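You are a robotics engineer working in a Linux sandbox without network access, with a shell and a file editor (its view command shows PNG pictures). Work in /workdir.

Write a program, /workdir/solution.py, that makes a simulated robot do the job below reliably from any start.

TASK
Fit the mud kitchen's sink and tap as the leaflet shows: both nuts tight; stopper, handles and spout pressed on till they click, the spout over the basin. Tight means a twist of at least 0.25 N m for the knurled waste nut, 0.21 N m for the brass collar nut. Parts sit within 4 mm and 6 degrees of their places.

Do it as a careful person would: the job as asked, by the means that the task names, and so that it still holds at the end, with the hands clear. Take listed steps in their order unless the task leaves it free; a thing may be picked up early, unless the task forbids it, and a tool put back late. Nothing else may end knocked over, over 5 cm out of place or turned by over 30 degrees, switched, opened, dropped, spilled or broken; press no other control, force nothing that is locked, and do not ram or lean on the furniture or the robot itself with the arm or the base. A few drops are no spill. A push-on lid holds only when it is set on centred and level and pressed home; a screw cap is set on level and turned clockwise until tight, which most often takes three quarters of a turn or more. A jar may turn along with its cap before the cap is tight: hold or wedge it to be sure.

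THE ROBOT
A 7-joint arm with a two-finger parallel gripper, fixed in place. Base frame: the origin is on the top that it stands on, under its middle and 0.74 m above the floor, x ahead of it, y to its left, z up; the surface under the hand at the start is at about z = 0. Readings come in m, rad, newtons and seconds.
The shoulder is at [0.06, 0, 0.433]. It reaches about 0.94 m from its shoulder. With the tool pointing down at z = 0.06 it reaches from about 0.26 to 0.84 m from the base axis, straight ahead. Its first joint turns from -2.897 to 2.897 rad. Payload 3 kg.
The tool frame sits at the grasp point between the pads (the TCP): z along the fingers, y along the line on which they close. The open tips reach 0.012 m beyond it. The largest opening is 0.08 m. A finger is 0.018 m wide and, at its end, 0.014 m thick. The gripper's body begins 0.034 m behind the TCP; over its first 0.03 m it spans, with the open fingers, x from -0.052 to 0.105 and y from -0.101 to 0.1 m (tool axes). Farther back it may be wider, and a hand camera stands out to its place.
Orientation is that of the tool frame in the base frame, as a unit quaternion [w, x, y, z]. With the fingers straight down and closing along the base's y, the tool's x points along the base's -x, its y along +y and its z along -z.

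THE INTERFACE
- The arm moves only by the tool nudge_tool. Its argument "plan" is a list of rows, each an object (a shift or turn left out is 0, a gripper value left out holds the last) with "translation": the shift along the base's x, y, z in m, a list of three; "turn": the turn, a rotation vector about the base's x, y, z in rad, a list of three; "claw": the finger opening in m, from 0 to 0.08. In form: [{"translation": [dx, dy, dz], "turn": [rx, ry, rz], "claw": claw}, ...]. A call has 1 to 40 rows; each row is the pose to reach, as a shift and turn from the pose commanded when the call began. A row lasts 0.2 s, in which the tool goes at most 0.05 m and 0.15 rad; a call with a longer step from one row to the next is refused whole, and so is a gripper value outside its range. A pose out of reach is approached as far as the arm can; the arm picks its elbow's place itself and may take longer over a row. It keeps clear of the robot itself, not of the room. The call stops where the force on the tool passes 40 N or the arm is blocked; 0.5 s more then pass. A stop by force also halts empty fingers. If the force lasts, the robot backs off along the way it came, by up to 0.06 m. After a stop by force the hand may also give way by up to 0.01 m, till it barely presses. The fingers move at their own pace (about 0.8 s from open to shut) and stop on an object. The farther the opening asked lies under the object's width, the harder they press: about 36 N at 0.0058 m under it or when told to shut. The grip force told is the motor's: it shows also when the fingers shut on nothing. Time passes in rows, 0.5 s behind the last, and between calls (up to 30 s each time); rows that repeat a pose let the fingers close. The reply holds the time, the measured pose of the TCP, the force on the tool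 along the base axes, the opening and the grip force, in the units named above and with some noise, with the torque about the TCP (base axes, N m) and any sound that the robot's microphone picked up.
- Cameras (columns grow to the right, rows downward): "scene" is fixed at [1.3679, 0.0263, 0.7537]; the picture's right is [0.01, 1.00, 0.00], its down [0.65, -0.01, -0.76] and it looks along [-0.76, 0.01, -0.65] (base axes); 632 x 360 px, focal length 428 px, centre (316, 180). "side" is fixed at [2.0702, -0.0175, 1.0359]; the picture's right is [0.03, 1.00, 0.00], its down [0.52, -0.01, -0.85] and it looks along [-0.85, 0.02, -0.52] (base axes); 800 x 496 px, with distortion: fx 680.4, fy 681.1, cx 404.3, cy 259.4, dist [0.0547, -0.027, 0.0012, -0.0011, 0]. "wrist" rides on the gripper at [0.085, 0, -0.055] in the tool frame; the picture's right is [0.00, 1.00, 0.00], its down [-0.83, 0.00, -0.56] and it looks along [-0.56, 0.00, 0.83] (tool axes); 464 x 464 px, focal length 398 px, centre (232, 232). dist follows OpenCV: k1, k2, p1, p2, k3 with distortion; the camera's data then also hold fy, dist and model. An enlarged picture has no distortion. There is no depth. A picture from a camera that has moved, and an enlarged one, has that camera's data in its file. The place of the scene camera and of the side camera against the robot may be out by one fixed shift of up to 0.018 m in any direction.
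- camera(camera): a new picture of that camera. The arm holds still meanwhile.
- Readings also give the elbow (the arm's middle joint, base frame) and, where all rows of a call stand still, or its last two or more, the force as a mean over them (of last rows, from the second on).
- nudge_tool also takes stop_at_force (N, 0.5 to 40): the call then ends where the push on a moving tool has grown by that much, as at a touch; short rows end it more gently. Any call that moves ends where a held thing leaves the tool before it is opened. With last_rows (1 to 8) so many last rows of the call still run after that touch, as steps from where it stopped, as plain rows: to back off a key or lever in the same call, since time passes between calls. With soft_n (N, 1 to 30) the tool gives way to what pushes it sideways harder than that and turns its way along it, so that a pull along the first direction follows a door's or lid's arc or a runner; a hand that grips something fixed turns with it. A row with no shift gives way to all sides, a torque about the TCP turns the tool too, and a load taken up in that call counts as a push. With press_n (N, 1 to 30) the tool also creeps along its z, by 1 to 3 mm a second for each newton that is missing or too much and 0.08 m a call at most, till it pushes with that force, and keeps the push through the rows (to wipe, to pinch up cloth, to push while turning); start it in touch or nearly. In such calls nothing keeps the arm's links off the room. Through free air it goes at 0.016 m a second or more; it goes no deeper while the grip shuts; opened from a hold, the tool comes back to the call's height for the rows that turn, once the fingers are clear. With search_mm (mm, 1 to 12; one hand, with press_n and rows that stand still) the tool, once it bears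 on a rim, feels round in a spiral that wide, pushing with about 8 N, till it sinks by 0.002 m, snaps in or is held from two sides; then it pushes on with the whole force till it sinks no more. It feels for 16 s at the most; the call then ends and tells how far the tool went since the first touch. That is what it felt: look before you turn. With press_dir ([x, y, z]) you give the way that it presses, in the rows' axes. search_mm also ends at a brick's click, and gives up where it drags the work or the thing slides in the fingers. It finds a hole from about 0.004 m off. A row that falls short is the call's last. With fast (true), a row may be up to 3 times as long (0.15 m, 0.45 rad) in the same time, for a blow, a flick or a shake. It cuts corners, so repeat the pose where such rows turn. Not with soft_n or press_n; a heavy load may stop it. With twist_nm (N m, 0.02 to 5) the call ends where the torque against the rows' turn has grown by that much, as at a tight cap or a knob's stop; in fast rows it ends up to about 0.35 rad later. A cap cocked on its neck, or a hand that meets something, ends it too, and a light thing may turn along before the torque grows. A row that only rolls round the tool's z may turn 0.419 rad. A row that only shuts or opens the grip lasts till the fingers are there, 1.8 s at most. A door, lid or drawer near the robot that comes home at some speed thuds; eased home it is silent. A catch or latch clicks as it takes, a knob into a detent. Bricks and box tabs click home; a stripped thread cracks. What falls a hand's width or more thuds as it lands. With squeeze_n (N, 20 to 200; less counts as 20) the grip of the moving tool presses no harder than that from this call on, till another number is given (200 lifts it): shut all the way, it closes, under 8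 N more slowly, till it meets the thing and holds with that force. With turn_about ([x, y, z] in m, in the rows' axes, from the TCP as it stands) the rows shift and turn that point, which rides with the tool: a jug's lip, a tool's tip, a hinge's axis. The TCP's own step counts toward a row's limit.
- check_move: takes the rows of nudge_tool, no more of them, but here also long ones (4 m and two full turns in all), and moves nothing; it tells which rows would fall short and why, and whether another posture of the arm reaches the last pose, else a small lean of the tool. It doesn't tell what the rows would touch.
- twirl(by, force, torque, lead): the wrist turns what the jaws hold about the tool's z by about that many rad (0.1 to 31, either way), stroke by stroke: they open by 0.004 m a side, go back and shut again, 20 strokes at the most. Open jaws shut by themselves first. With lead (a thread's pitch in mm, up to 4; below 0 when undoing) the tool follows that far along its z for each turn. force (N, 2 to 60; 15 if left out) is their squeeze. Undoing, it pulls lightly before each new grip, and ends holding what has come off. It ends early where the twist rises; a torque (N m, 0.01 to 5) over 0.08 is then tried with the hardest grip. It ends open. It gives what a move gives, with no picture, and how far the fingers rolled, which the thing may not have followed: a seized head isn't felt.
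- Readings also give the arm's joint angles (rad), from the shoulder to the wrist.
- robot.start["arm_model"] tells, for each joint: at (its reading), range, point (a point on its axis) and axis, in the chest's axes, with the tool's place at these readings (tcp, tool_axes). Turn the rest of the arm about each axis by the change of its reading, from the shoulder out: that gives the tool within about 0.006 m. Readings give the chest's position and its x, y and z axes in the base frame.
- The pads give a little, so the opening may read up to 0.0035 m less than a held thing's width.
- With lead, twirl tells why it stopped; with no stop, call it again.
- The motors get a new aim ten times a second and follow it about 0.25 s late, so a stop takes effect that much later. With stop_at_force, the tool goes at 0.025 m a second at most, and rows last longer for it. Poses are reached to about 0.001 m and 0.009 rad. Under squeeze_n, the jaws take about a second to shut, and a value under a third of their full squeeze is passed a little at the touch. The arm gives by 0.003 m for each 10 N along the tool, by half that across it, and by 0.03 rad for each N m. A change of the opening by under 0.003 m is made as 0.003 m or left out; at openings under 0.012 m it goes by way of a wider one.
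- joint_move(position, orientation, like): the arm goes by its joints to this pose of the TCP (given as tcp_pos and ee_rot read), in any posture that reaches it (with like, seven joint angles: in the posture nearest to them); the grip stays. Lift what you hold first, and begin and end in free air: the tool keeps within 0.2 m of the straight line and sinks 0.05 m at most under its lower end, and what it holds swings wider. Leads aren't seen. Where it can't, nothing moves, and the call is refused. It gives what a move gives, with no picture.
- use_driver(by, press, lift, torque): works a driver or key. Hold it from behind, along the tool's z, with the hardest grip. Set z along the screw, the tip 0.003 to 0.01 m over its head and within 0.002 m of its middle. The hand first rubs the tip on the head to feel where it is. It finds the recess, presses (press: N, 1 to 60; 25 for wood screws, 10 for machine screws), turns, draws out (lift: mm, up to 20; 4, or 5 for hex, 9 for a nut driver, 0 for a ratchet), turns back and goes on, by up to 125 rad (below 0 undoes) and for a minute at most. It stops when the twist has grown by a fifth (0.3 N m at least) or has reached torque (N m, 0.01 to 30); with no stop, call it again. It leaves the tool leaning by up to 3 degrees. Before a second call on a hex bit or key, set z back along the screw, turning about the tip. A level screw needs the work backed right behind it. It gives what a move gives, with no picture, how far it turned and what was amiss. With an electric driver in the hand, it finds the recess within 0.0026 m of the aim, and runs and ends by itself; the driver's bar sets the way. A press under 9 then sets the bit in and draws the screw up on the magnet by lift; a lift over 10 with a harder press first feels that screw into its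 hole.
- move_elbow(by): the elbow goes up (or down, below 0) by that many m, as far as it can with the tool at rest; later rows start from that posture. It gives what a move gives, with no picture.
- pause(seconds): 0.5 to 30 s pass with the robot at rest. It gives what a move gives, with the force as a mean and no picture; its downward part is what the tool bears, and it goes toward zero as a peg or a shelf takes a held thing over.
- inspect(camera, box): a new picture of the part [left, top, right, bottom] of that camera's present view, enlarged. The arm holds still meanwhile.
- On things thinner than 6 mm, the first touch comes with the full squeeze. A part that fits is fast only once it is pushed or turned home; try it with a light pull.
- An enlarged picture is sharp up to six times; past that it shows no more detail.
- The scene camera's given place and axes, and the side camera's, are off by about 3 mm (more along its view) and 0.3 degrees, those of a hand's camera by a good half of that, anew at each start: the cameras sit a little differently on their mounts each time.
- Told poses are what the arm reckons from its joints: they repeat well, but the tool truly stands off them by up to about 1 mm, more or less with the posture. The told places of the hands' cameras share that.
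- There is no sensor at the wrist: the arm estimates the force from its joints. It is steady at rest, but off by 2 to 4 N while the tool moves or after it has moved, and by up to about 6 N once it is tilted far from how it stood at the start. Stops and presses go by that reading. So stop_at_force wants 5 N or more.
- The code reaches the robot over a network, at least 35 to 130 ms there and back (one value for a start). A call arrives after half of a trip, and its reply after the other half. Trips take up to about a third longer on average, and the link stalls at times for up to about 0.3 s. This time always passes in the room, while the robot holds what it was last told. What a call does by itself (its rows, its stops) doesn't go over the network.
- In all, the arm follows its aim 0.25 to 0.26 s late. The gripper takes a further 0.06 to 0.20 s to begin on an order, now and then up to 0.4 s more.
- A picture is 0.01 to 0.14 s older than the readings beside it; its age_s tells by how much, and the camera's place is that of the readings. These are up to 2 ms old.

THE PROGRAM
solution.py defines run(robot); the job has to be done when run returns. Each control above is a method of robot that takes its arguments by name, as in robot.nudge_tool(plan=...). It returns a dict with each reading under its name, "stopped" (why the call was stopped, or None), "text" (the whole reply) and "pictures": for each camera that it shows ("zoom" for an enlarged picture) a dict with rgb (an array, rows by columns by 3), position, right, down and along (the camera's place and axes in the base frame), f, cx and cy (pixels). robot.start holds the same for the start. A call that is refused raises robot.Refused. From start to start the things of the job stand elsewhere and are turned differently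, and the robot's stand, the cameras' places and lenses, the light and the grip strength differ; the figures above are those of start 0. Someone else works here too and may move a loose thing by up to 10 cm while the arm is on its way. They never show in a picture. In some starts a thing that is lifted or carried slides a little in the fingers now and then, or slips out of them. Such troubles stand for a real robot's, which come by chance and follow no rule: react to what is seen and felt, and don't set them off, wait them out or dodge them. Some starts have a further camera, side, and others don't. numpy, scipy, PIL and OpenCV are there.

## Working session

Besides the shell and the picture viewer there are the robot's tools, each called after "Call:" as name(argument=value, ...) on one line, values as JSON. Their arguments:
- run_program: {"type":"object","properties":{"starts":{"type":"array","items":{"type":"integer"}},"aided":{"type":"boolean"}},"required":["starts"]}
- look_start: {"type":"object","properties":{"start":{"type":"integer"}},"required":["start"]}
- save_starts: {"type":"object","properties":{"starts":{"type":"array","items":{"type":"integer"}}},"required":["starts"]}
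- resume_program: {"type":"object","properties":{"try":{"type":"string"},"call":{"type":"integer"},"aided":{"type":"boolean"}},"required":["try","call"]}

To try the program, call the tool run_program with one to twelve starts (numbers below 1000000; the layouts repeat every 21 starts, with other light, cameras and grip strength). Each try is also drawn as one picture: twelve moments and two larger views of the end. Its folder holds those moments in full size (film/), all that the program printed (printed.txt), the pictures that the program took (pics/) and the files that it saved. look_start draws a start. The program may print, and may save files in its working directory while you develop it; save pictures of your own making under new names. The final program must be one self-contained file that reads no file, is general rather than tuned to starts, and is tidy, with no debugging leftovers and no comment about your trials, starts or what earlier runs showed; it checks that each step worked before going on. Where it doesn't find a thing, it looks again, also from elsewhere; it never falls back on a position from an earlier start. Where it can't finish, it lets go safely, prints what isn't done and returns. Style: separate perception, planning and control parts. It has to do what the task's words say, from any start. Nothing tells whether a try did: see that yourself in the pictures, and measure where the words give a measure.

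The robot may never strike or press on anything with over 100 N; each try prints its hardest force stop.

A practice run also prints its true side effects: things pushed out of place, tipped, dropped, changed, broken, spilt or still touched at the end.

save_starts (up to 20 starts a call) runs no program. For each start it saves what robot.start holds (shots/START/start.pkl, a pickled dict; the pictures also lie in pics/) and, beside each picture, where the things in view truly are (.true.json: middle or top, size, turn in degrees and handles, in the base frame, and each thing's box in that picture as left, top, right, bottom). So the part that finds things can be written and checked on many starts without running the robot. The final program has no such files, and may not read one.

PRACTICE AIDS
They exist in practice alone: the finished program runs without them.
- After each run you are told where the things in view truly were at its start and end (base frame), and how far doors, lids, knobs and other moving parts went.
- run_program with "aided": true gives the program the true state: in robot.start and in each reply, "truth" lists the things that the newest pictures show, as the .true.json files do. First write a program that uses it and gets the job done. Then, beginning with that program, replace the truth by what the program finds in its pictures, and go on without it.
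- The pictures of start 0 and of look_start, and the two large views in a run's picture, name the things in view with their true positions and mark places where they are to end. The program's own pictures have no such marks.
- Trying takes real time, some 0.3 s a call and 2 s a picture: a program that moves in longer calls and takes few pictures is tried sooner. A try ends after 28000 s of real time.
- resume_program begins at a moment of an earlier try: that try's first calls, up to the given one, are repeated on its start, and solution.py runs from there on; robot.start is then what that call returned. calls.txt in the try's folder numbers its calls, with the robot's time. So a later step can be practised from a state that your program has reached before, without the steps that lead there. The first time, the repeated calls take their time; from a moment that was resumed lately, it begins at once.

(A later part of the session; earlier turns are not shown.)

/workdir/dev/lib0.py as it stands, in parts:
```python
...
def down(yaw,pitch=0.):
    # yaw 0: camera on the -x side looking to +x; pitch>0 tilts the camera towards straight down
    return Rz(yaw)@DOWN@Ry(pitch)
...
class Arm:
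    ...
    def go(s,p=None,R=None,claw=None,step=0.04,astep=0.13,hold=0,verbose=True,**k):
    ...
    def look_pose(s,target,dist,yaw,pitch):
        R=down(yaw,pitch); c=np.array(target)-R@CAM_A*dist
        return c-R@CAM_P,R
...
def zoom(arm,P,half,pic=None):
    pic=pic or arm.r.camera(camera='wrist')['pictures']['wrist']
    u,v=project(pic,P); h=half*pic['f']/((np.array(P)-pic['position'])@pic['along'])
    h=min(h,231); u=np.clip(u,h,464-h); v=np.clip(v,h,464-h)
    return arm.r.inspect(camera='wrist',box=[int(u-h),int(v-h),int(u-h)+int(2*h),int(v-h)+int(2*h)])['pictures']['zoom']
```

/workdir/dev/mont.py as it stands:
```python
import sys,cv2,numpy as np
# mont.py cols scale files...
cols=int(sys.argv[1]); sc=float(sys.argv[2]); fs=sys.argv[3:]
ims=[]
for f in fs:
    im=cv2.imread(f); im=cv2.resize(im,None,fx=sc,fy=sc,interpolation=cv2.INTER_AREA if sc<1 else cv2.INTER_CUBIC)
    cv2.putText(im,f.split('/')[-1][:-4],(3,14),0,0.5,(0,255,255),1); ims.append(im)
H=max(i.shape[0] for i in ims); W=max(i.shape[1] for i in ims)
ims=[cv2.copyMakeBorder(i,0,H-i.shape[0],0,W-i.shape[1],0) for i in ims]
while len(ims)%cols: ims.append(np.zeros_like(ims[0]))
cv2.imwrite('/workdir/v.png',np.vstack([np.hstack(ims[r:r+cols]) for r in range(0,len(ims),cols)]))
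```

View /workdir/v.png

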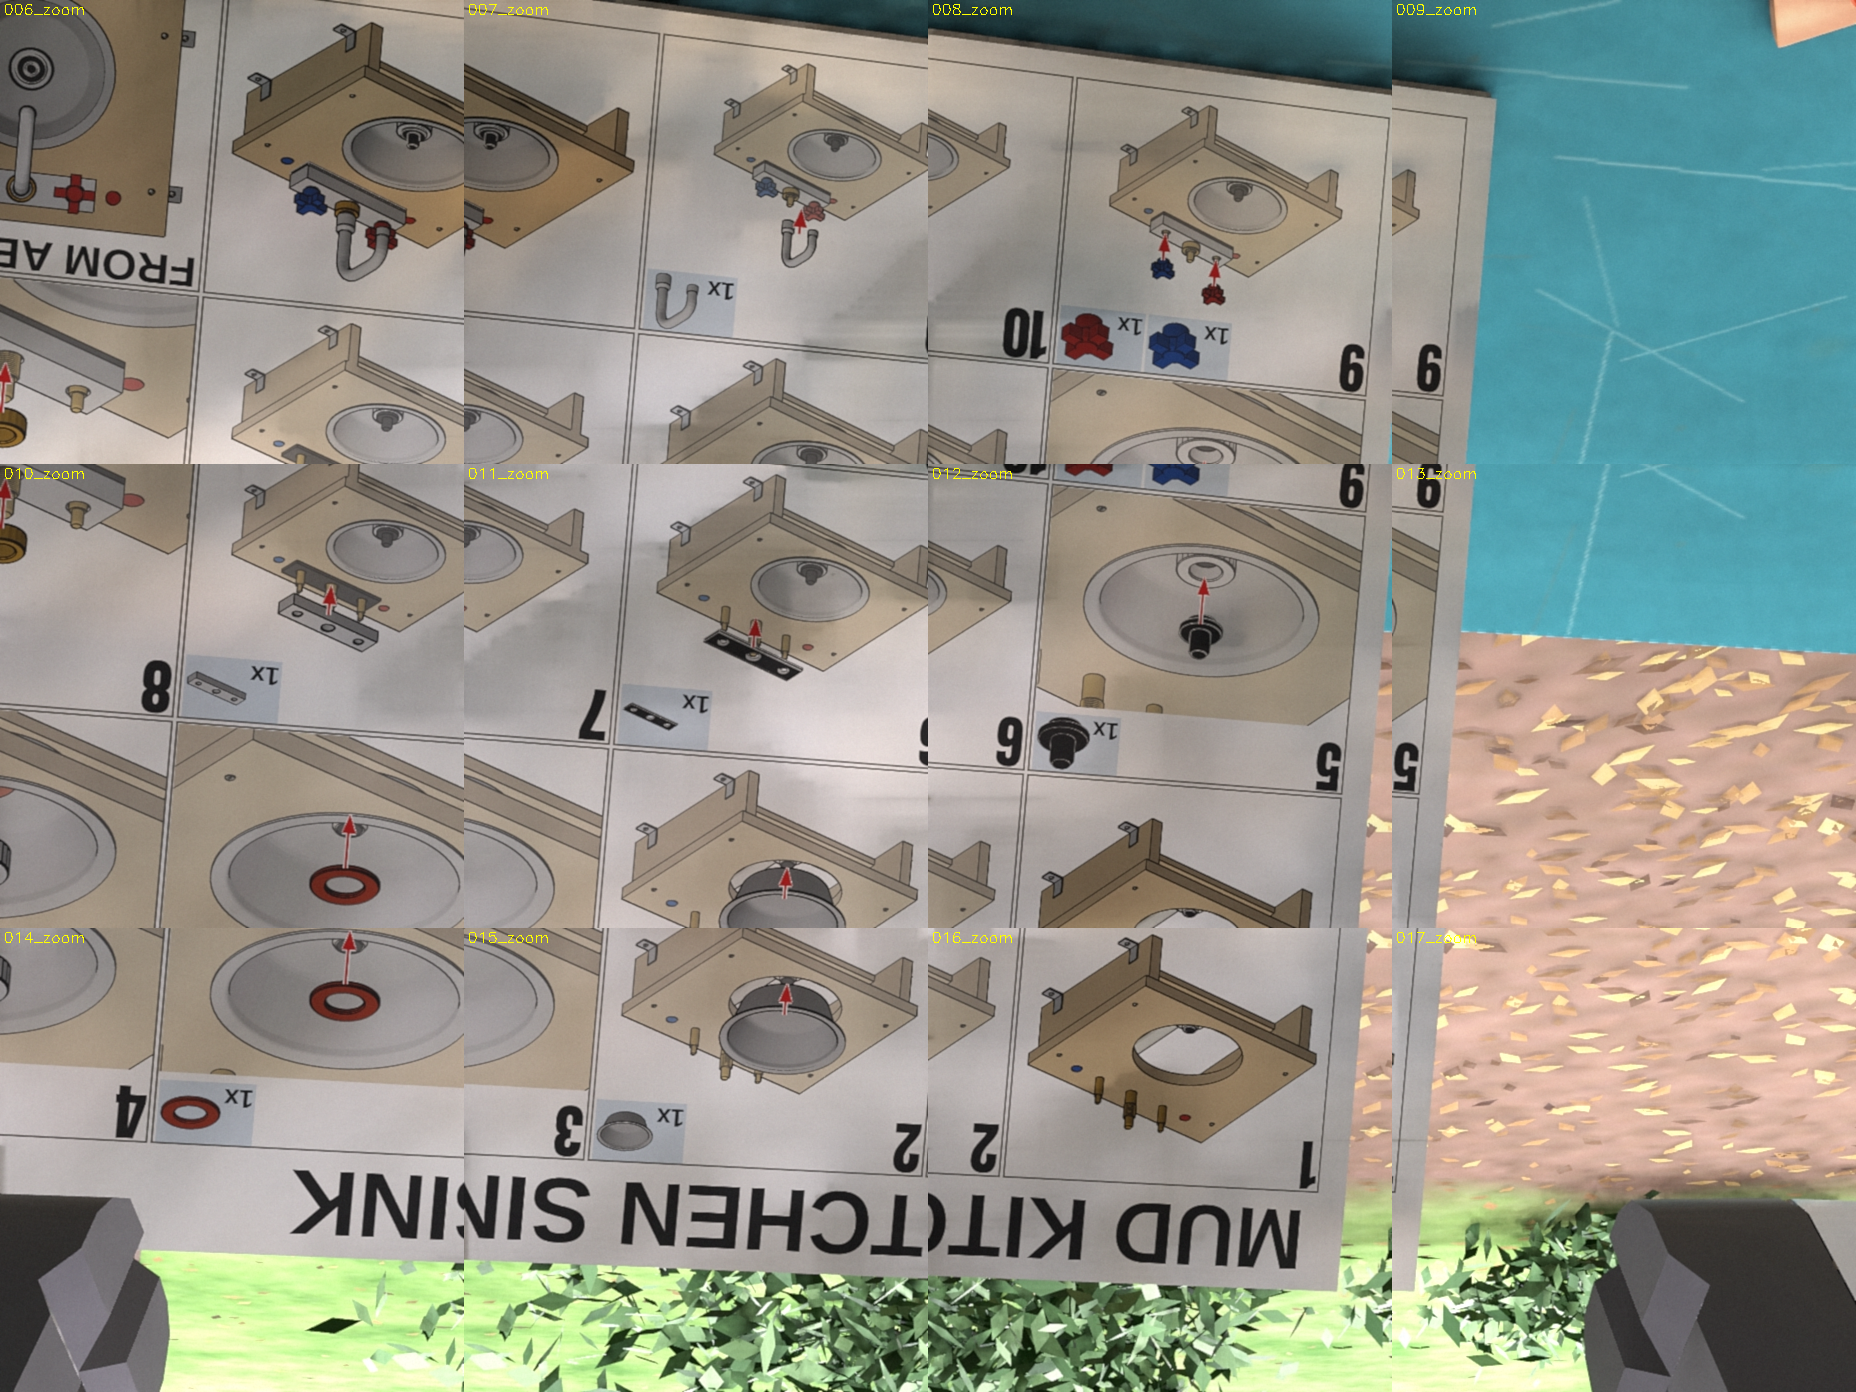

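```bash
cd /workdir; cat > dev/e1.py <<'E'
def run(robot):
    a=Arm(robot)
    T={t['name']:np.array(t['centre']) for t in robot.start['truth']}
    print(T)
    a.go([0.45,-0.3,0.36])
    def view(P,half,dist,yaw,pitch,tag):
        p,R=a.look_pose(P,dist,yaw,pitch)
        a.go(p,R,hold=1)
        z=zoom(a,P,half)
        print(tag)
    W=np.array([0.40,-0.37,0.08])
    view(W,0.2,0.42,-0.7,0.6,'worktop top')
    view(W,0.2,0.42,-0.7,0.0,'worktop obl')
    for n,h in (('chrome tap bridge',0.1),('brass collar nut',0.03),('red tap handle',0.035),('black tap gasket',0.12)):
        P=T[n]; y=np.arctan2(P[1],P[0])
        view(P,h,0.3,y,0.6,n)
        view(P,h,0.3,y-(0 if 'gasket' not in n else 1.5),-0.1,n)
    a.go([0.45,-0.3,0.36],down(-0.7))
    for n,h in (('red waste seal',0.06),('knurled waste nut',0.035),('black sink stopper',0.03),('small steel basin',0.11)):
        P=T[n]; y=np.arctan2(P[1],P[0])
        view(P,h,0.3,y,0.3,n)
        view(P,h,0.36,y-0.6,-0.3,n)
E
cat dev/lib0.py dev/e1.py > solution.py
```

```text
(no output)
```

Call:
run_program(starts=[6], aided=true)

```text
start 6: the program ran to its end; ended at 51 s after 56 calls; force stops 0; side effects: none; picture: runs/004_start6/film.png
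truly, at the start (base frame, m): small steel basin middle [0.474, -0.654, 0.031], turned 86.0 degrees; red waste seal middle [0.289, -0.59, 0.018], turned 98.0 degrees; black tap gasket middle [0.292, -0.055, 0.023], turned 82.0 degrees; chrome tap bridge middle [0.396, 0.01, 0.01], turned 95.0 degrees; knurled waste nut middle [0.259, -0.696, 0.009], turned 88.0 degrees; black sink stopper middle [0.333, -0.673, 0.015], turned 124.0 degrees; brass collar nut middle [0.517, -0.129, 0.007], turned 101.0 degrees; red tap handle middle [0.483, -0.052, 0.013], turned 47.0 degrees; blue tap handle middle [0.524, 0.028, 0.013], turned 120.0 degrees; swan neck spout middle [0.252, 0.01, 0.069], turned -8.0 degrees; leaflet middle [0.065, -0.417, 0.133], turned 100.0 degrees; ribbed seal rest middle [0.289, -0.59, 0.008], turned 98.0 degrees
truly, at the end (base frame, m): small steel basin middle [0.474, -0.654, 0.031], turned 86.0 degrees; red waste seal middle [0.289, -0.59, 0.018], turned 98.0 degrees; black tap gasket middle [0.292, -0.055, 0.023], turned 82.0 degrees; chrome tap bridge middle [0.396, 0.01, 0.01], turned 95.0 degrees; knurled waste nut middle [0.259, -0.696, 0.009], turned 88.0 degrees; black sink stopper middle [0.333, -0.673, 0.015], turned 124.0 degrees; brass collar nut middle [0.517, -0.129, 0.007], turned 101.0 degrees; red tap handle middle [0.483, -0.052, 0.013], turned 47.0 degrees; blue tap handle middle [0.524, 0.028, 0.013], turned 120.0 degrees; swan neck spout middle [0.252, 0.01, 0.069], turned -8.0 degrees
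0.0255  0.1049 -0.0062] F [1.2, 0.5, 0.0] w 0.0799 q [-1.81 -0.88  1.75  2.62  1.31  0.91 -0.88] stop None
brass collar nut
go [ 0.5226 -0.0563  0.2196] err mm [22.5  0.7  3.6] rot [0.0106 0.1069 0.0009] F [0.4, 0.5, 1.0] w 0.0799 q [-2.29 -1.04  1.97  1.8   0.7   1.71 -0.55] stop None
red tap handle
go [ 0.381  -0.041   0.1967] err mm [22.2  0.2  3.7] rot [0.0091 0.1075 0.0011] F [2.2, 0.6, 1.2] w 0.0799 q [-1.48 -0.81  1.65  2.77  1.3   0.85 -0.87] stop None
red tap handle
go [ 0.3312 -0.0624  0.2296] err mm [22.6  0.2  4.1] rot [ 0.0181  0.1085 -0.0053] F [2.3, 0.8, -0.8] w 0.0799 q [-1.84 -0.85  1.7   2.49  0.66  1.49 -0.64] stop None
black tap gasket
go [0.3038 0.0469 0.2067] err mm [22.7  0.3  3.7] rot [ 0.1134 -0.0124 -0.0007] F [0.4, 0.0, 0.9] w 0.0799 q [-0.87 -1.22  1.56  3.    1.51  1.23  0.96] stop None
black tap gasket
go [ 0.45 -0.3   0.36] err mm [21.8  0.3  4. ] rot [ 0.0707  0.0829 -0.0037] F [0.5, 1.1, 1.2] w 0.0799 q [-2.33 -0.81  1.5   2.14  0.81  1.33 -0.52] stop None
go [ 0.2789 -0.5694  0.2272] err mm [112.  142.   72.9] rot [-0.0307 -0.0418  0.2158] F [0.9, 0.6, 2.0] w 0.0799 q [-2.86 -1.2   1.59  1.93  1.08  1.63 -0.72] stop None
red waste seal
go [ 0.3155 -0.408   0.2151] err mm [112.  141.7  73.2] rot [-0.0281  0.1093  0.1883] F [1.2, 0.1, 1.2] w 0.0799 q [-2.03 -1.43  1.53  2.5   1.29  1.17  0.17] stop None
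red waste seal
go [ 0.251  -0.6745  0.2182] err mm [111.7 141.7  73.4] rot [-0.0353 -0.0353  0.2181] F [1.8, -0.1, 0.1] w 0.0799 q [-1.8   0.71  0.92  1.69 -0.54  1.31  0.28] stop None
knurled waste nut
go [ 0.3034 -0.5175  0.2061] err mm [112.7 142.4  73.7] rot [-0.0195  0.1135  0.1954] F [2.5, 0.1, -0.2] w 0.0799 q [-1.64  0.18  0.87  2.38 -0.81  0.66  1.48] stop None
knurled waste nut
go [ 0.3228 -0.6524  0.2242] err mm [112.8 142.   72.8] rot [-0.0309 -0.0397  0.2166] F [0.9, 2.4, 0.3] w 0.0799 q [-1.65  0.78  0.92  1.58 -0.57  1.36  0.29] stop None
black sink stopper
go [ 0.3588 -0.4909  0.2121] err mm [112.6 142.2  73.4] rot [-0.0373  0.108   0.1904] F [2.1, 1.4, 0.3] w 0.0799 q [-1.54  0.25  0.9   2.29 -0.85  0.72  1.5 ] stop None
black sink stopper
go [ 0.4605 -0.6354  0.2402] err mm [113.  142.5  73. ] rot [-0.0246 -0.0436  0.218 ] F [-0.3, 2.4, 0.3] w 0.0799 q [-1.23  1.01  0.86  1.05 -0.64  1.6   0.22] stop None
small steel basin
go [ 0.469  -0.4701  0.2281] err mm [112.7 141.9  73.7] rot [-0.0476  0.1011  0.1912] F [1.9, 0.8, -0.9] w 0.0799 q [-1.28  0.45  0.84  2.01 -0.9   0.88  1.44] stop None
small steel basin
```

```bash
cd /workdir; head -14 runs/004_start6/printed.txt | cut -c1-260;  python3 dev/mont.py 5 0.8 runs/004_start6/pics/*zoom.png
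```

```text
{'small steel basin': array([ 0.474, -0.654,  0.031]), 'red waste seal': array([ 0.289, -0.59 ,  0.018]), 'black tap gasket': array([ 0.292, -0.055,  0.023]), 'chrome tap bridge': array([0.396, 0.01 , 0.01 ]), 'knurled waste nut': array([ 0.259, -0.696,  0.009
go [ 0.45 -0.3   0.36] err mm [-0.3 -0.9  0. ] rot [0. 0. 0.] F [1.3, 2.2, 0.8] w 0.0799 q [-0.77 -0.08  0.11  2.35  0.01  0.86 -0.66] stop None
go [ 0.4307 -0.3959  0.4066] err mm [ 0.9 -0.3 -0.2] rot [ 0.003  -0.0021 -0.0003] F [1.0, 0.6, -1.9] w 0.0799 q [-0.8   0.4   0.01  1.55 -0.05  1.79 -0.09] stop None
worktop top
go [ 0.2843 -0.2726  0.3723] err mm [ 0.4  0.1 -0.5] rot [-0.0012  0.0026  0.0021] F [2.0, 0.5, -0.3] w 0.0799 q [-0.87 -0.53 -0.01  2.76 -0.01  0.92 -0.18] stop None
worktop obl
go [0.4359 0.011  0.2166] err mm [ 0.1  0.2 -0.3] rot [-0.0031  0.0011 -0.0013] F [0.9, 1.1, 0.6] w 0.0799 q [-0.41  0.25  0.43  2.37 -0.1   1.15  0.09] stop None
chrome tap bridge
go [0.2934 0.0074 0.1937] err mm [22.2  0.1  3.9] rot [-0.0046  0.1079 -0.0013] F [0.8, 1.6, 0.3] w 0.0799 q [-0.98 -0.92  1.53  3.04  1.44  0.93 -0.86] stop None
chrome tap bridge
go [ 0.5557 -0.1387  0.2136] err mm [22.7  0.3  3.5] rot [0.0242 0.1068 0.0016] F [1.0, -0.2, -0.1] w 0.0799 q [-2.57 -1.13  2.01  1.56  0.73  1.8  -0.52] stop None
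brass collar nut
go [ 0.4174 -0.1042  0.1907] err mm [22.8  0.3  3.5] rot [ 0.0255  0.1049 -0.0062] F [1.2, 0.5, 0.0] w 0.0799 q [-1.81 -0.88  1.75  2.62  1.31  0.91 -0.88] stop None
brass collar nut
```

View /workdir/v.png

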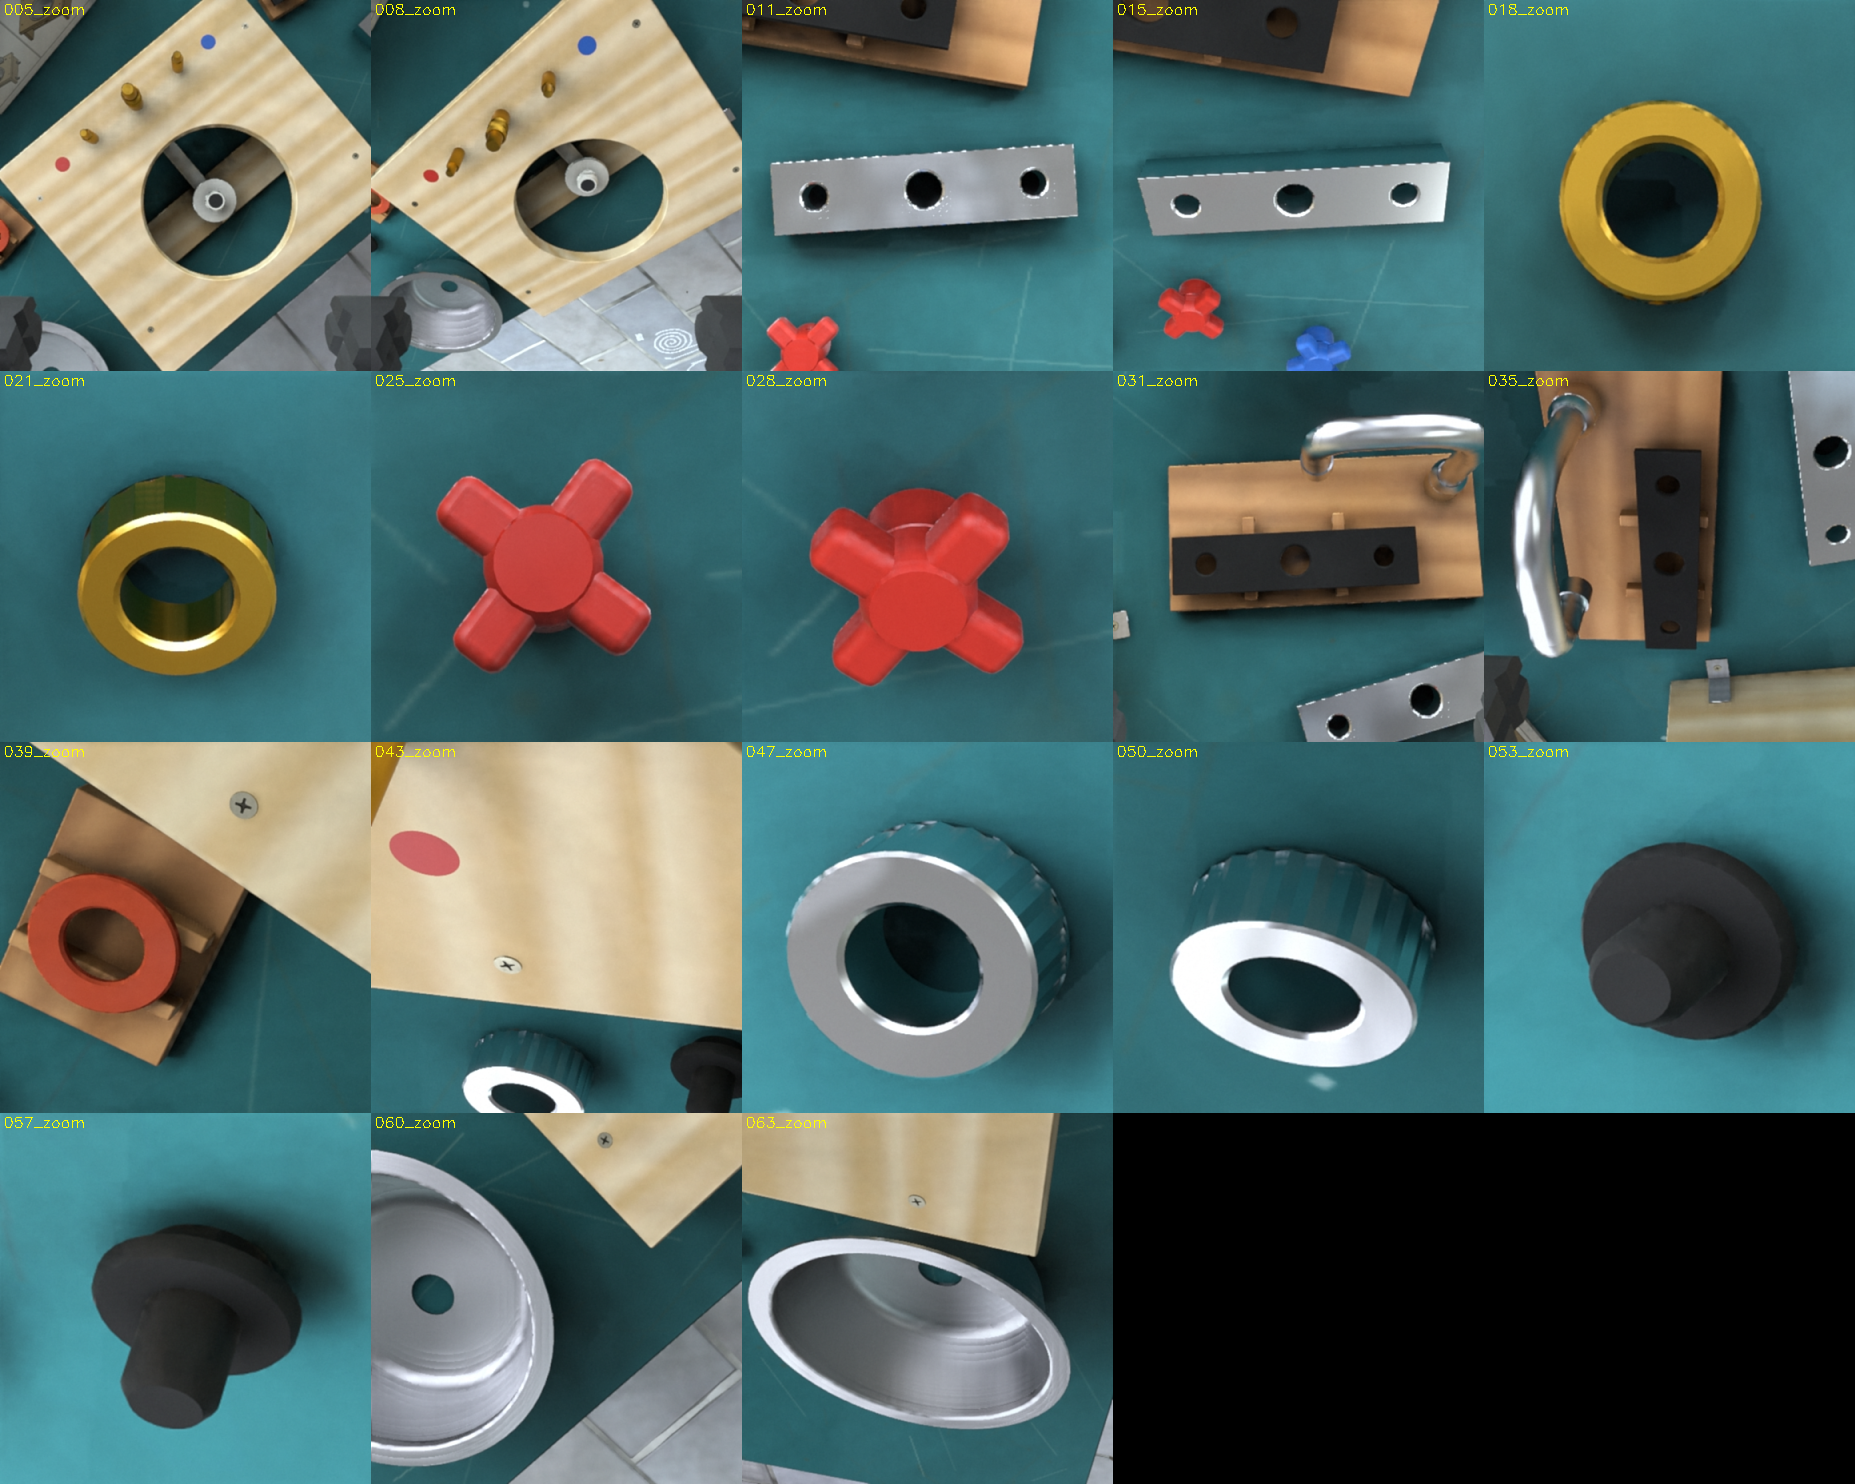

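```bash
cd /workdir; cat > dev/lib0.py <<'E'
import numpy as np, cv2, json, pickle, time
from scipy.spatial.transform import Rotation as Rot

def quat_R(q): return Rot.from_quat([q[1],q[2],q[3],q[0]]).as_matrix()
def R_quat(R):
    q=Rot.from_matrix(R).as_quat(); return [float(q[3]),float(q[0]),float(q[1]),float(q[2])]
def rv(w): return cv2.Rodrigues(np.asarray(w,float))[0]
def logR(R): return Rot.from_matrix(R).as_rotvec()
def Rz(a): return rv([0,0,a])
def Ry(a): return rv([0,a,0])
def wrap(a): return (a+np.pi)%(2*np.pi)-np.pi
DOWN=np.diag([-1.,1,-1])
def down(yaw,pitch=0.):
    return Rz(yaw)@DOWN@Ry(pitch)
CAM_P=np.array([0.085,0,-0.055]); CAM_A=np.array([-0.5625,0,0.8268])
class Kin:
    def __init__(s,start):
        m=start['arm_model']; s.q0=np.array(m['at']); s.lim=np.array(m['range'])
        o=np.array(start['chest position']); s.pt=np.array(m['point'])+o; s.ax=np.array(m['axis']); s.ax/=np.linalg.norm(s.ax,axis=1)[:,None]
        s.p0=np.array(m['tcp'])+o; s.R0=quat_R(start['ee_rot']); s.sh=s.pt[0]
    def fk(s,q):
        R=np.eye(3); t=np.zeros(3); A=[];P=[]
        for i in range(7):
            A.append(R@s.ax[i]); P.append(R@s.pt[i]+t)
            Ri=rv(s.ax[i]*(q[i]-s.q0[i])); t=t+R@(s.pt[i]-Ri@s.pt[i]); R=R@Ri
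        p=R@s.p0+t; A=np.array(A)
        return p,R@s.R0,np.vstack([np.cross(A,p-np.array(P)).T,A.T])
    def az(s,p): return np.arctan2(p[1]-s.sh[1],p[0]-s.sh[0])
    def ik(s,p,R):
        az=s.az(p); yaw=np.arctan2(-R[0,1],R[1,1]); q7=wrap(az-yaw+0.785)-0.785
        q=np.array([az,0.2,0,2.0,0,0.9,q7]); k=[0,1,3,4,5,6]
        for it in range(40):
            pp,RR,J=s.fk(q); e=np.r_[p-pp,logR(R@RR.T)]
            if np.abs(e).max()<1e-4: return q,np.minimum(q-s.lim[:,0],s.lim[:,1]-q).min()
            d=np.linalg.solve(J[:,k].T@J[:,k]+1e-4*np.eye(6),J[:,k].T@e); q[k]+=d*min(1,0.4/np.abs(d).max())
        return q,-1.
class Arm:
    def __init__(s,robot):
        s.r=robot; s.last=robot.start; s.sync()
        s.kin=Kin(robot.start) if 'arm_model' in robot.start else None
    def sync(s):
        s.p=np.array(s.last['tcp_pos'],float); s.R=quat_R(s.last['ee_rot'])
    @property
    def pos(s): return np.array(s.last['tcp_pos'],float)
    @property
    def rot(s): return quat_R(s.last['ee_rot'])
    def call(s,name,**k):
        r=getattr(s.r,name)(**k)
        if 'tcp_pos' in r: s.last=r
        return r
    def show(s,tag,p,R):
        r=s.last
        print(tag,np.round(p,4),'err',np.round((s.pos-p)*1e3,1),'rot',np.round(logR(s.rot@R.T),3),'F',r['wrist_force'],'M',r['moment'],'w',r['gripper_width'],r['grasp_force'],'q',np.round(r['joint angles'],2),'stop',r['stopped'],[l for l in r['text'].split('\n') if l.split(':')[0] not in ('clock','tcp_pos','ee_rot','wrist_force','moment','gripper_width','grasp_force','joint angles','elbow','chest position','chest axes',"joints allow a turn about the tool's z of")])
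    def go(s,p=None,R=None,claw=None,step=0.04,astep=0.13,hold=0,verbose=True,**k):
        p=s.p.copy() if p is None else np.array(p,float); R=s.R if R is None else R
        while True:
            d=p-s.p; w=logR(R@s.R.T)
            n=max(1,int(np.ceil(max(np.linalg.norm(d)/step,np.linalg.norm(w)/astep))))
            m=min(n,40-hold)
            rows=[{'translation':(d*i/n).tolist(),'turn':(w*i/n).tolist()} for i in range(1,m+1)]
            rows+=[dict(rows[-1]) for _ in range(hold if m==n else 0)]
            if claw is not None:
                for r in rows: r['claw']=claw
            r=s.call('nudge_tool',plan=rows,**k)
            s.p=s.p+d*m/n; s.R=rv(w*m/n)@s.R
            if r['stopped'] or np.linalg.norm(s.p-s.pos)>0.012:
                s.sync(); break
            if m==n: break
        if verbose: s.show('go',p,R)
        return r
    def jm(s,p,R):
        q,m=s.kin.ik(np.array(p),R)
        if m<0.02: print('unreachable',p,np.round(q,2)); return False
        try: s.call('joint_move',position=[float(x) for x in p],orientation=R_quat(R),like=q.tolist())
        except s.r.Refused as e: print('refused',e); return False
        s.p=np.array(p,float); s.R=R; s.show('jm',p,R); return True
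    def look_pose(s,target,dist,yaw,pitch):
        R=down(yaw,pitch); c=np.array(target)-R@CAM_A*dist
        return c-R@CAM_P,R
def project(pic,P):
    d=np.asarray(P,float)-pic['position']; z=d@pic['along']
    return np.stack([pic['cx']+pic['f']*(d@pic['right'])/z,pic['cy']+pic['f']*(d@pic['down'])/z],-1)
def wcam(arm):
    R=arm.rot
    return dict(position=arm.pos+R@CAM_P,right=R[:,1],along=R@CAM_A,down=np.cross(R@CAM_A,R[:,1]),f=397.8,cx=232,cy=232)
LOG=[]
def zoom(arm,P,half,tag=''):
    pic=wcam(arm)
    u,v=project(pic,P); h=half*pic['f']/((np.array(P)-pic['position'])@pic['along'])
    h=min(h,231); u=np.clip(u,h,464-h); v=np.clip(v,h,464-h)
    z=arm.r.inspect(camera='wrist',box=[int(u-h),int(v-h),int(u-h)+int(2*h),int(v-h)+int(2*h)])['pictures']['zoom']
    LOG.append(dict(tag=tag,pic=z,p=arm.pos,R=arm.rot,q=arm.last['joint angles'],w=arm.last['gripper_width']))
    return z
def full(arm,tag=''):
    z=arm.r.camera(camera='wrist')['pictures']['wrist']
    LOG.append(dict(tag=tag,pic=z,p=arm.pos,R=arm.rot,q=arm.last['joint angles'],w=arm.last['gripper_width']))
    return z
def savelog(): pickle.dump(LOG,open('log.pkl','wb'))
E
python3 - <<'E'
import sys; sys.path.insert(0,'/workdir/dev')
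from lib0 import *
import json
def L(n):
    d=json.load(open(f'/workdir/runs/004_start6/pics/{n}_zoom.json')); return {k:np.array(v) for k,v in d.items()}
def ray(p,u,v): return p['along']+p['right']*(u-p['cx'])/p['f']+p['down']*(v-p['cy'])/p['f']
def tri(obs):
    A=np.zeros((3,3));b=np.zeros(3)
    for p,u,v in obs:
        d=ray(p,u,v); d/=np.linalg.norm(d); M=np.eye(3)-np.outer(d,d); A+=M;b+=M@p['position']
    return np.linalg.solve(A,b)
a,b=L('005'),L('008')
for n,(x,y) in dict(red=((62,164),(431-371,175)),blue=((208,42),(587-371,45)),drain=((216,201),(587-371,185)),mid=((129,91),(495-371,142))).items():
    print(n,tri([(a,x[0]/.8,x[1]/.8),(b,y[0]/.8,y[1]/.8)]))
s=pickle.load(open('/workdir/shots/6/start.pkl','rb')); k=Kin(s)
print(k.ik(np.array([0.4307,-0.3959,0.4066]),down(-0.7,0.6)))
for z in (0.02,0.06,0.11,0.2,0.3,0.4):
  for pitch in (0,-0.2,-0.4,0.3,0.6):
    ok=[r for r in np.arange(0.1,1.0,0.01) if k.ik(np.array([0.06+r,0,z]),down(0,pitch))[1]>0.02]
    print(z,pitch,round(min(ok),2),round(max(ok),2))
E
```

```text
red [ 0.29926421 -0.45336567  0.09450533]
blue [ 0.29925787 -0.2549145   0.09336711]
drain [ 0.43441373 -0.3542912   0.05164063]
mid [ 0.30006956 -0.35362192  0.14409396]
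(array([-0.79578824,  0.39796668,  0.        ,  1.551499  , -0.05509417,
        1.78986087, -0.09064477]), np.float64(1.3299133246554513))
0.02 0 0.24 0.77
0.02 -0.2 0.36 0.8
0.02 -0.4 0.49 0.83
0.02 0.3 0.14 0.71
0.02 0.6 0.1 0.64
0.06 0 0.24 0.78
0.06 -0.2 0.33 0.82
0.06 -0.4 0.46 0.84
0.06 0.3 0.19 0.72
0.06 0.6 0.12 0.65
0.11 0 0.28 0.79
0.11 -0.2 0.3 0.83
0.11 -0.4 0.42 0.86
0.11 0.3 0.22 0.73
0.11 0.6 0.15 0.66
0.2 0 0.31 0.8
0.2 -0.2 0.35 0.84
0.2 -0.4 0.37 0.87
0.2 0.3 0.25 0.74
0.2 0.6 0.18 0.67
0.3 0 0.3 0.8
0.3 -0.2 0.35 0.84
0.3 -0.4 0.38 0.88
0.3 0.3 0.23 0.73
0.3 0.6 0.16 0.66
0.4 0 0.23 0.78
0.4 -0.2 0.29 0.83
0.4 -0.4 0.35 0.87
0.4 0.3 0.14 0.71
0.4 0.6 0.1 0.65
```

```bash
cd /workdir; cat > dev/e1.py <<'E'
def run(robot):
    a=Arm(robot)
    mid=np.array([0.2995,-0.354,0.12]); dr=np.array([0.434,-0.354,0.05])
    def view(P,dist,yaw,pitch):
        p,R=a.look_pose(P,dist,yaw,pitch)
        print(np.round(p,3))
        if p[2]<0.2: print('low'); return False
        return a.jm(p,R)
    for yaw,pitch,dist in ((-0.7,0.6,0.36),(0.8,0.3,0.36),(np.pi-0.3,0.3,0.36),(np.pi-0.6,-0.2,0.36),(np.pi-1,-0.55,0.36),(-2.0,0.0,0.4)):
        if not view([0.36,-0.354,0.09],dist,yaw,pitch): continue
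        a.go(hold=1,verbose=False)
        full(a,'w')
        zoom(a,mid,0.04,'mid'); zoom(a,dr,0.035,'drain')
        zoom(a,mid+[0,0.075,-0.015],0.045,'blue'); zoom(a,mid+[0,-0.075,-0.015],0.045,'red')
    savelog()
E
cat dev/lib0.py dev/e1.py > solution.py
```

```text
(no output)
```

Call:
run_program(starts=[6])

```text
start 6: the program ran to its end; ended at 20 s after 28 calls; force stops 0; side effects: none; picture: runs/005_start6/film.png
truly, at the start (base frame, m): small steel basin middle [0.474, -0.654, 0.031], turned 86.0 degrees; red waste seal middle [0.289, -0.59, 0.018], turned 98.0 degrees; black tap gasket middle [0.292, -0.055, 0.023], turned 82.0 degrees; chrome tap bridge middle [0.396, 0.01, 0.01], turned 95.0 degrees; knurled waste nut middle [0.259, -0.696, 0.009], turned 88.0 degrees; black sink stopper middle [0.333, -0.673, 0.015], turned 124.0 degrees; brass collar nut middle [0.517, -0.129, 0.007], turned 101.0 degrees; red tap handle middle [0.483, -0.052, 0.013], turned 47.0 degrees; blue tap handle middle [0.524, 0.028, 0.013], turned 120.0 degrees; swan neck spout middle [0.252, 0.01, 0.069], turned -8.0 degrees; leaflet middle [0.065, -0.417, 0.133], turned 100.0 degrees; ribbed seal rest middle [0.289, -0.59, 0.008], turned 98.0 degrees
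truly, at the end (base frame, m): small steel basin middle [0.474, -0.654, 0.031], turned 86.0 degrees; red waste seal middle [0.289, -0.59, 0.018], turned 98.0 degrees; black tap gasket middle [0.292, -0.055, 0.023], turned 82.0 degrees; chrome tap bridge middle [0.396, 0.01, 0.01], turned 95.0 degrees; knurled waste nut middle [0.259, -0.696, 0.009], turned 88.0 degrees; black sink stopper middle [0.333, -0.673, 0.015], turned 124.0 degrees; brass collar nut middle [0.517, -0.129, 0.007], turned 101.0 degrees; red tap handle middle [0.483, -0.052, 0.013], turned 47.0 degrees; blue tap handle middle [0.524, 0.028, 0.013], turned 120.0 degrees; swan neck spout middle [0.252, 0.01, 0.069], turned -8.0 degrees; tap parts board middle [0.274, -0.032, 0.015], turned 82.0 degrees
[ 0.391 -0.38   0.357]
jm [ 0.3906 -0.3798  0.3566] err [ 0.2 -0.3 -0. ] rot [ 0.001  0.005 -0.   ] F [0.7, 0.9, 0.3] M [-0.17, -0.14, 0.15] w 0.0799 0.0 q [-0.84  0.32  0.01  1.8  -0.08  1.62 -0.1 ] stop None []
[ 0.332 -0.383  0.357]
jm [ 0.3318 -0.3831  0.3565] err [ 0.   0.5 -0.2] rot [0.003 0.    0.004] F [2.4, -0.7, -1.0] M [-0.03, 0.05, 0.02] w 0.0799 0.1 q [-0.87 -0.14 -0.    2.45 -0.4   0.84 -1.4 ] stop None []
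[ 0.399 -0.366  0.357]
unreachable [ 0.39873378 -0.36598176  0.35653411] [-0.84 -0.14  0.    2.52  0.31  0.52 -3.93]
[ 0.495 -0.446  0.304]
jm [ 0.4948 -0.4462  0.3045] err [-0.3  0.1 -0.4] rot [ 0.002 -0.004  0.002] F [1.1, 1.6, 1.9] M [-0.23, -0.11, 0.13] w 0.0799 0.1 q [-0.8   0.46  0.01  1.72 -0.04  1.15 -3.31] stop None []
[ 0.483 -0.545  0.235]
unreachable [ 0.48264897 -0.54501445  0.23544762] [-0.92  1.24  0.    0.54  0.04  1.91 -3.06]
[ 0.418 -0.227  0.366]
jm [ 0.4183 -0.2267  0.3657] err [ 0.1 -0.5 -0.3] rot [ 0.003  0.002 -0.001] F [1.8, -0.9, 1.4] M [-0.13, -0.04, 0.08] w 0.0799 0.1 q [-0.57 -0.28  0.01  2.56  0.    0.87  1.43] stop None []
```

```bash
cd /workdir; ls runs/005_start6; python3 dev/mont.py 5 0.8 $(ls runs/005_start6/pics/*.png | grep -v /000)
```

```text
calls.txt
film
film.png
log.pkl
pics
printed.txt
solution.py
```

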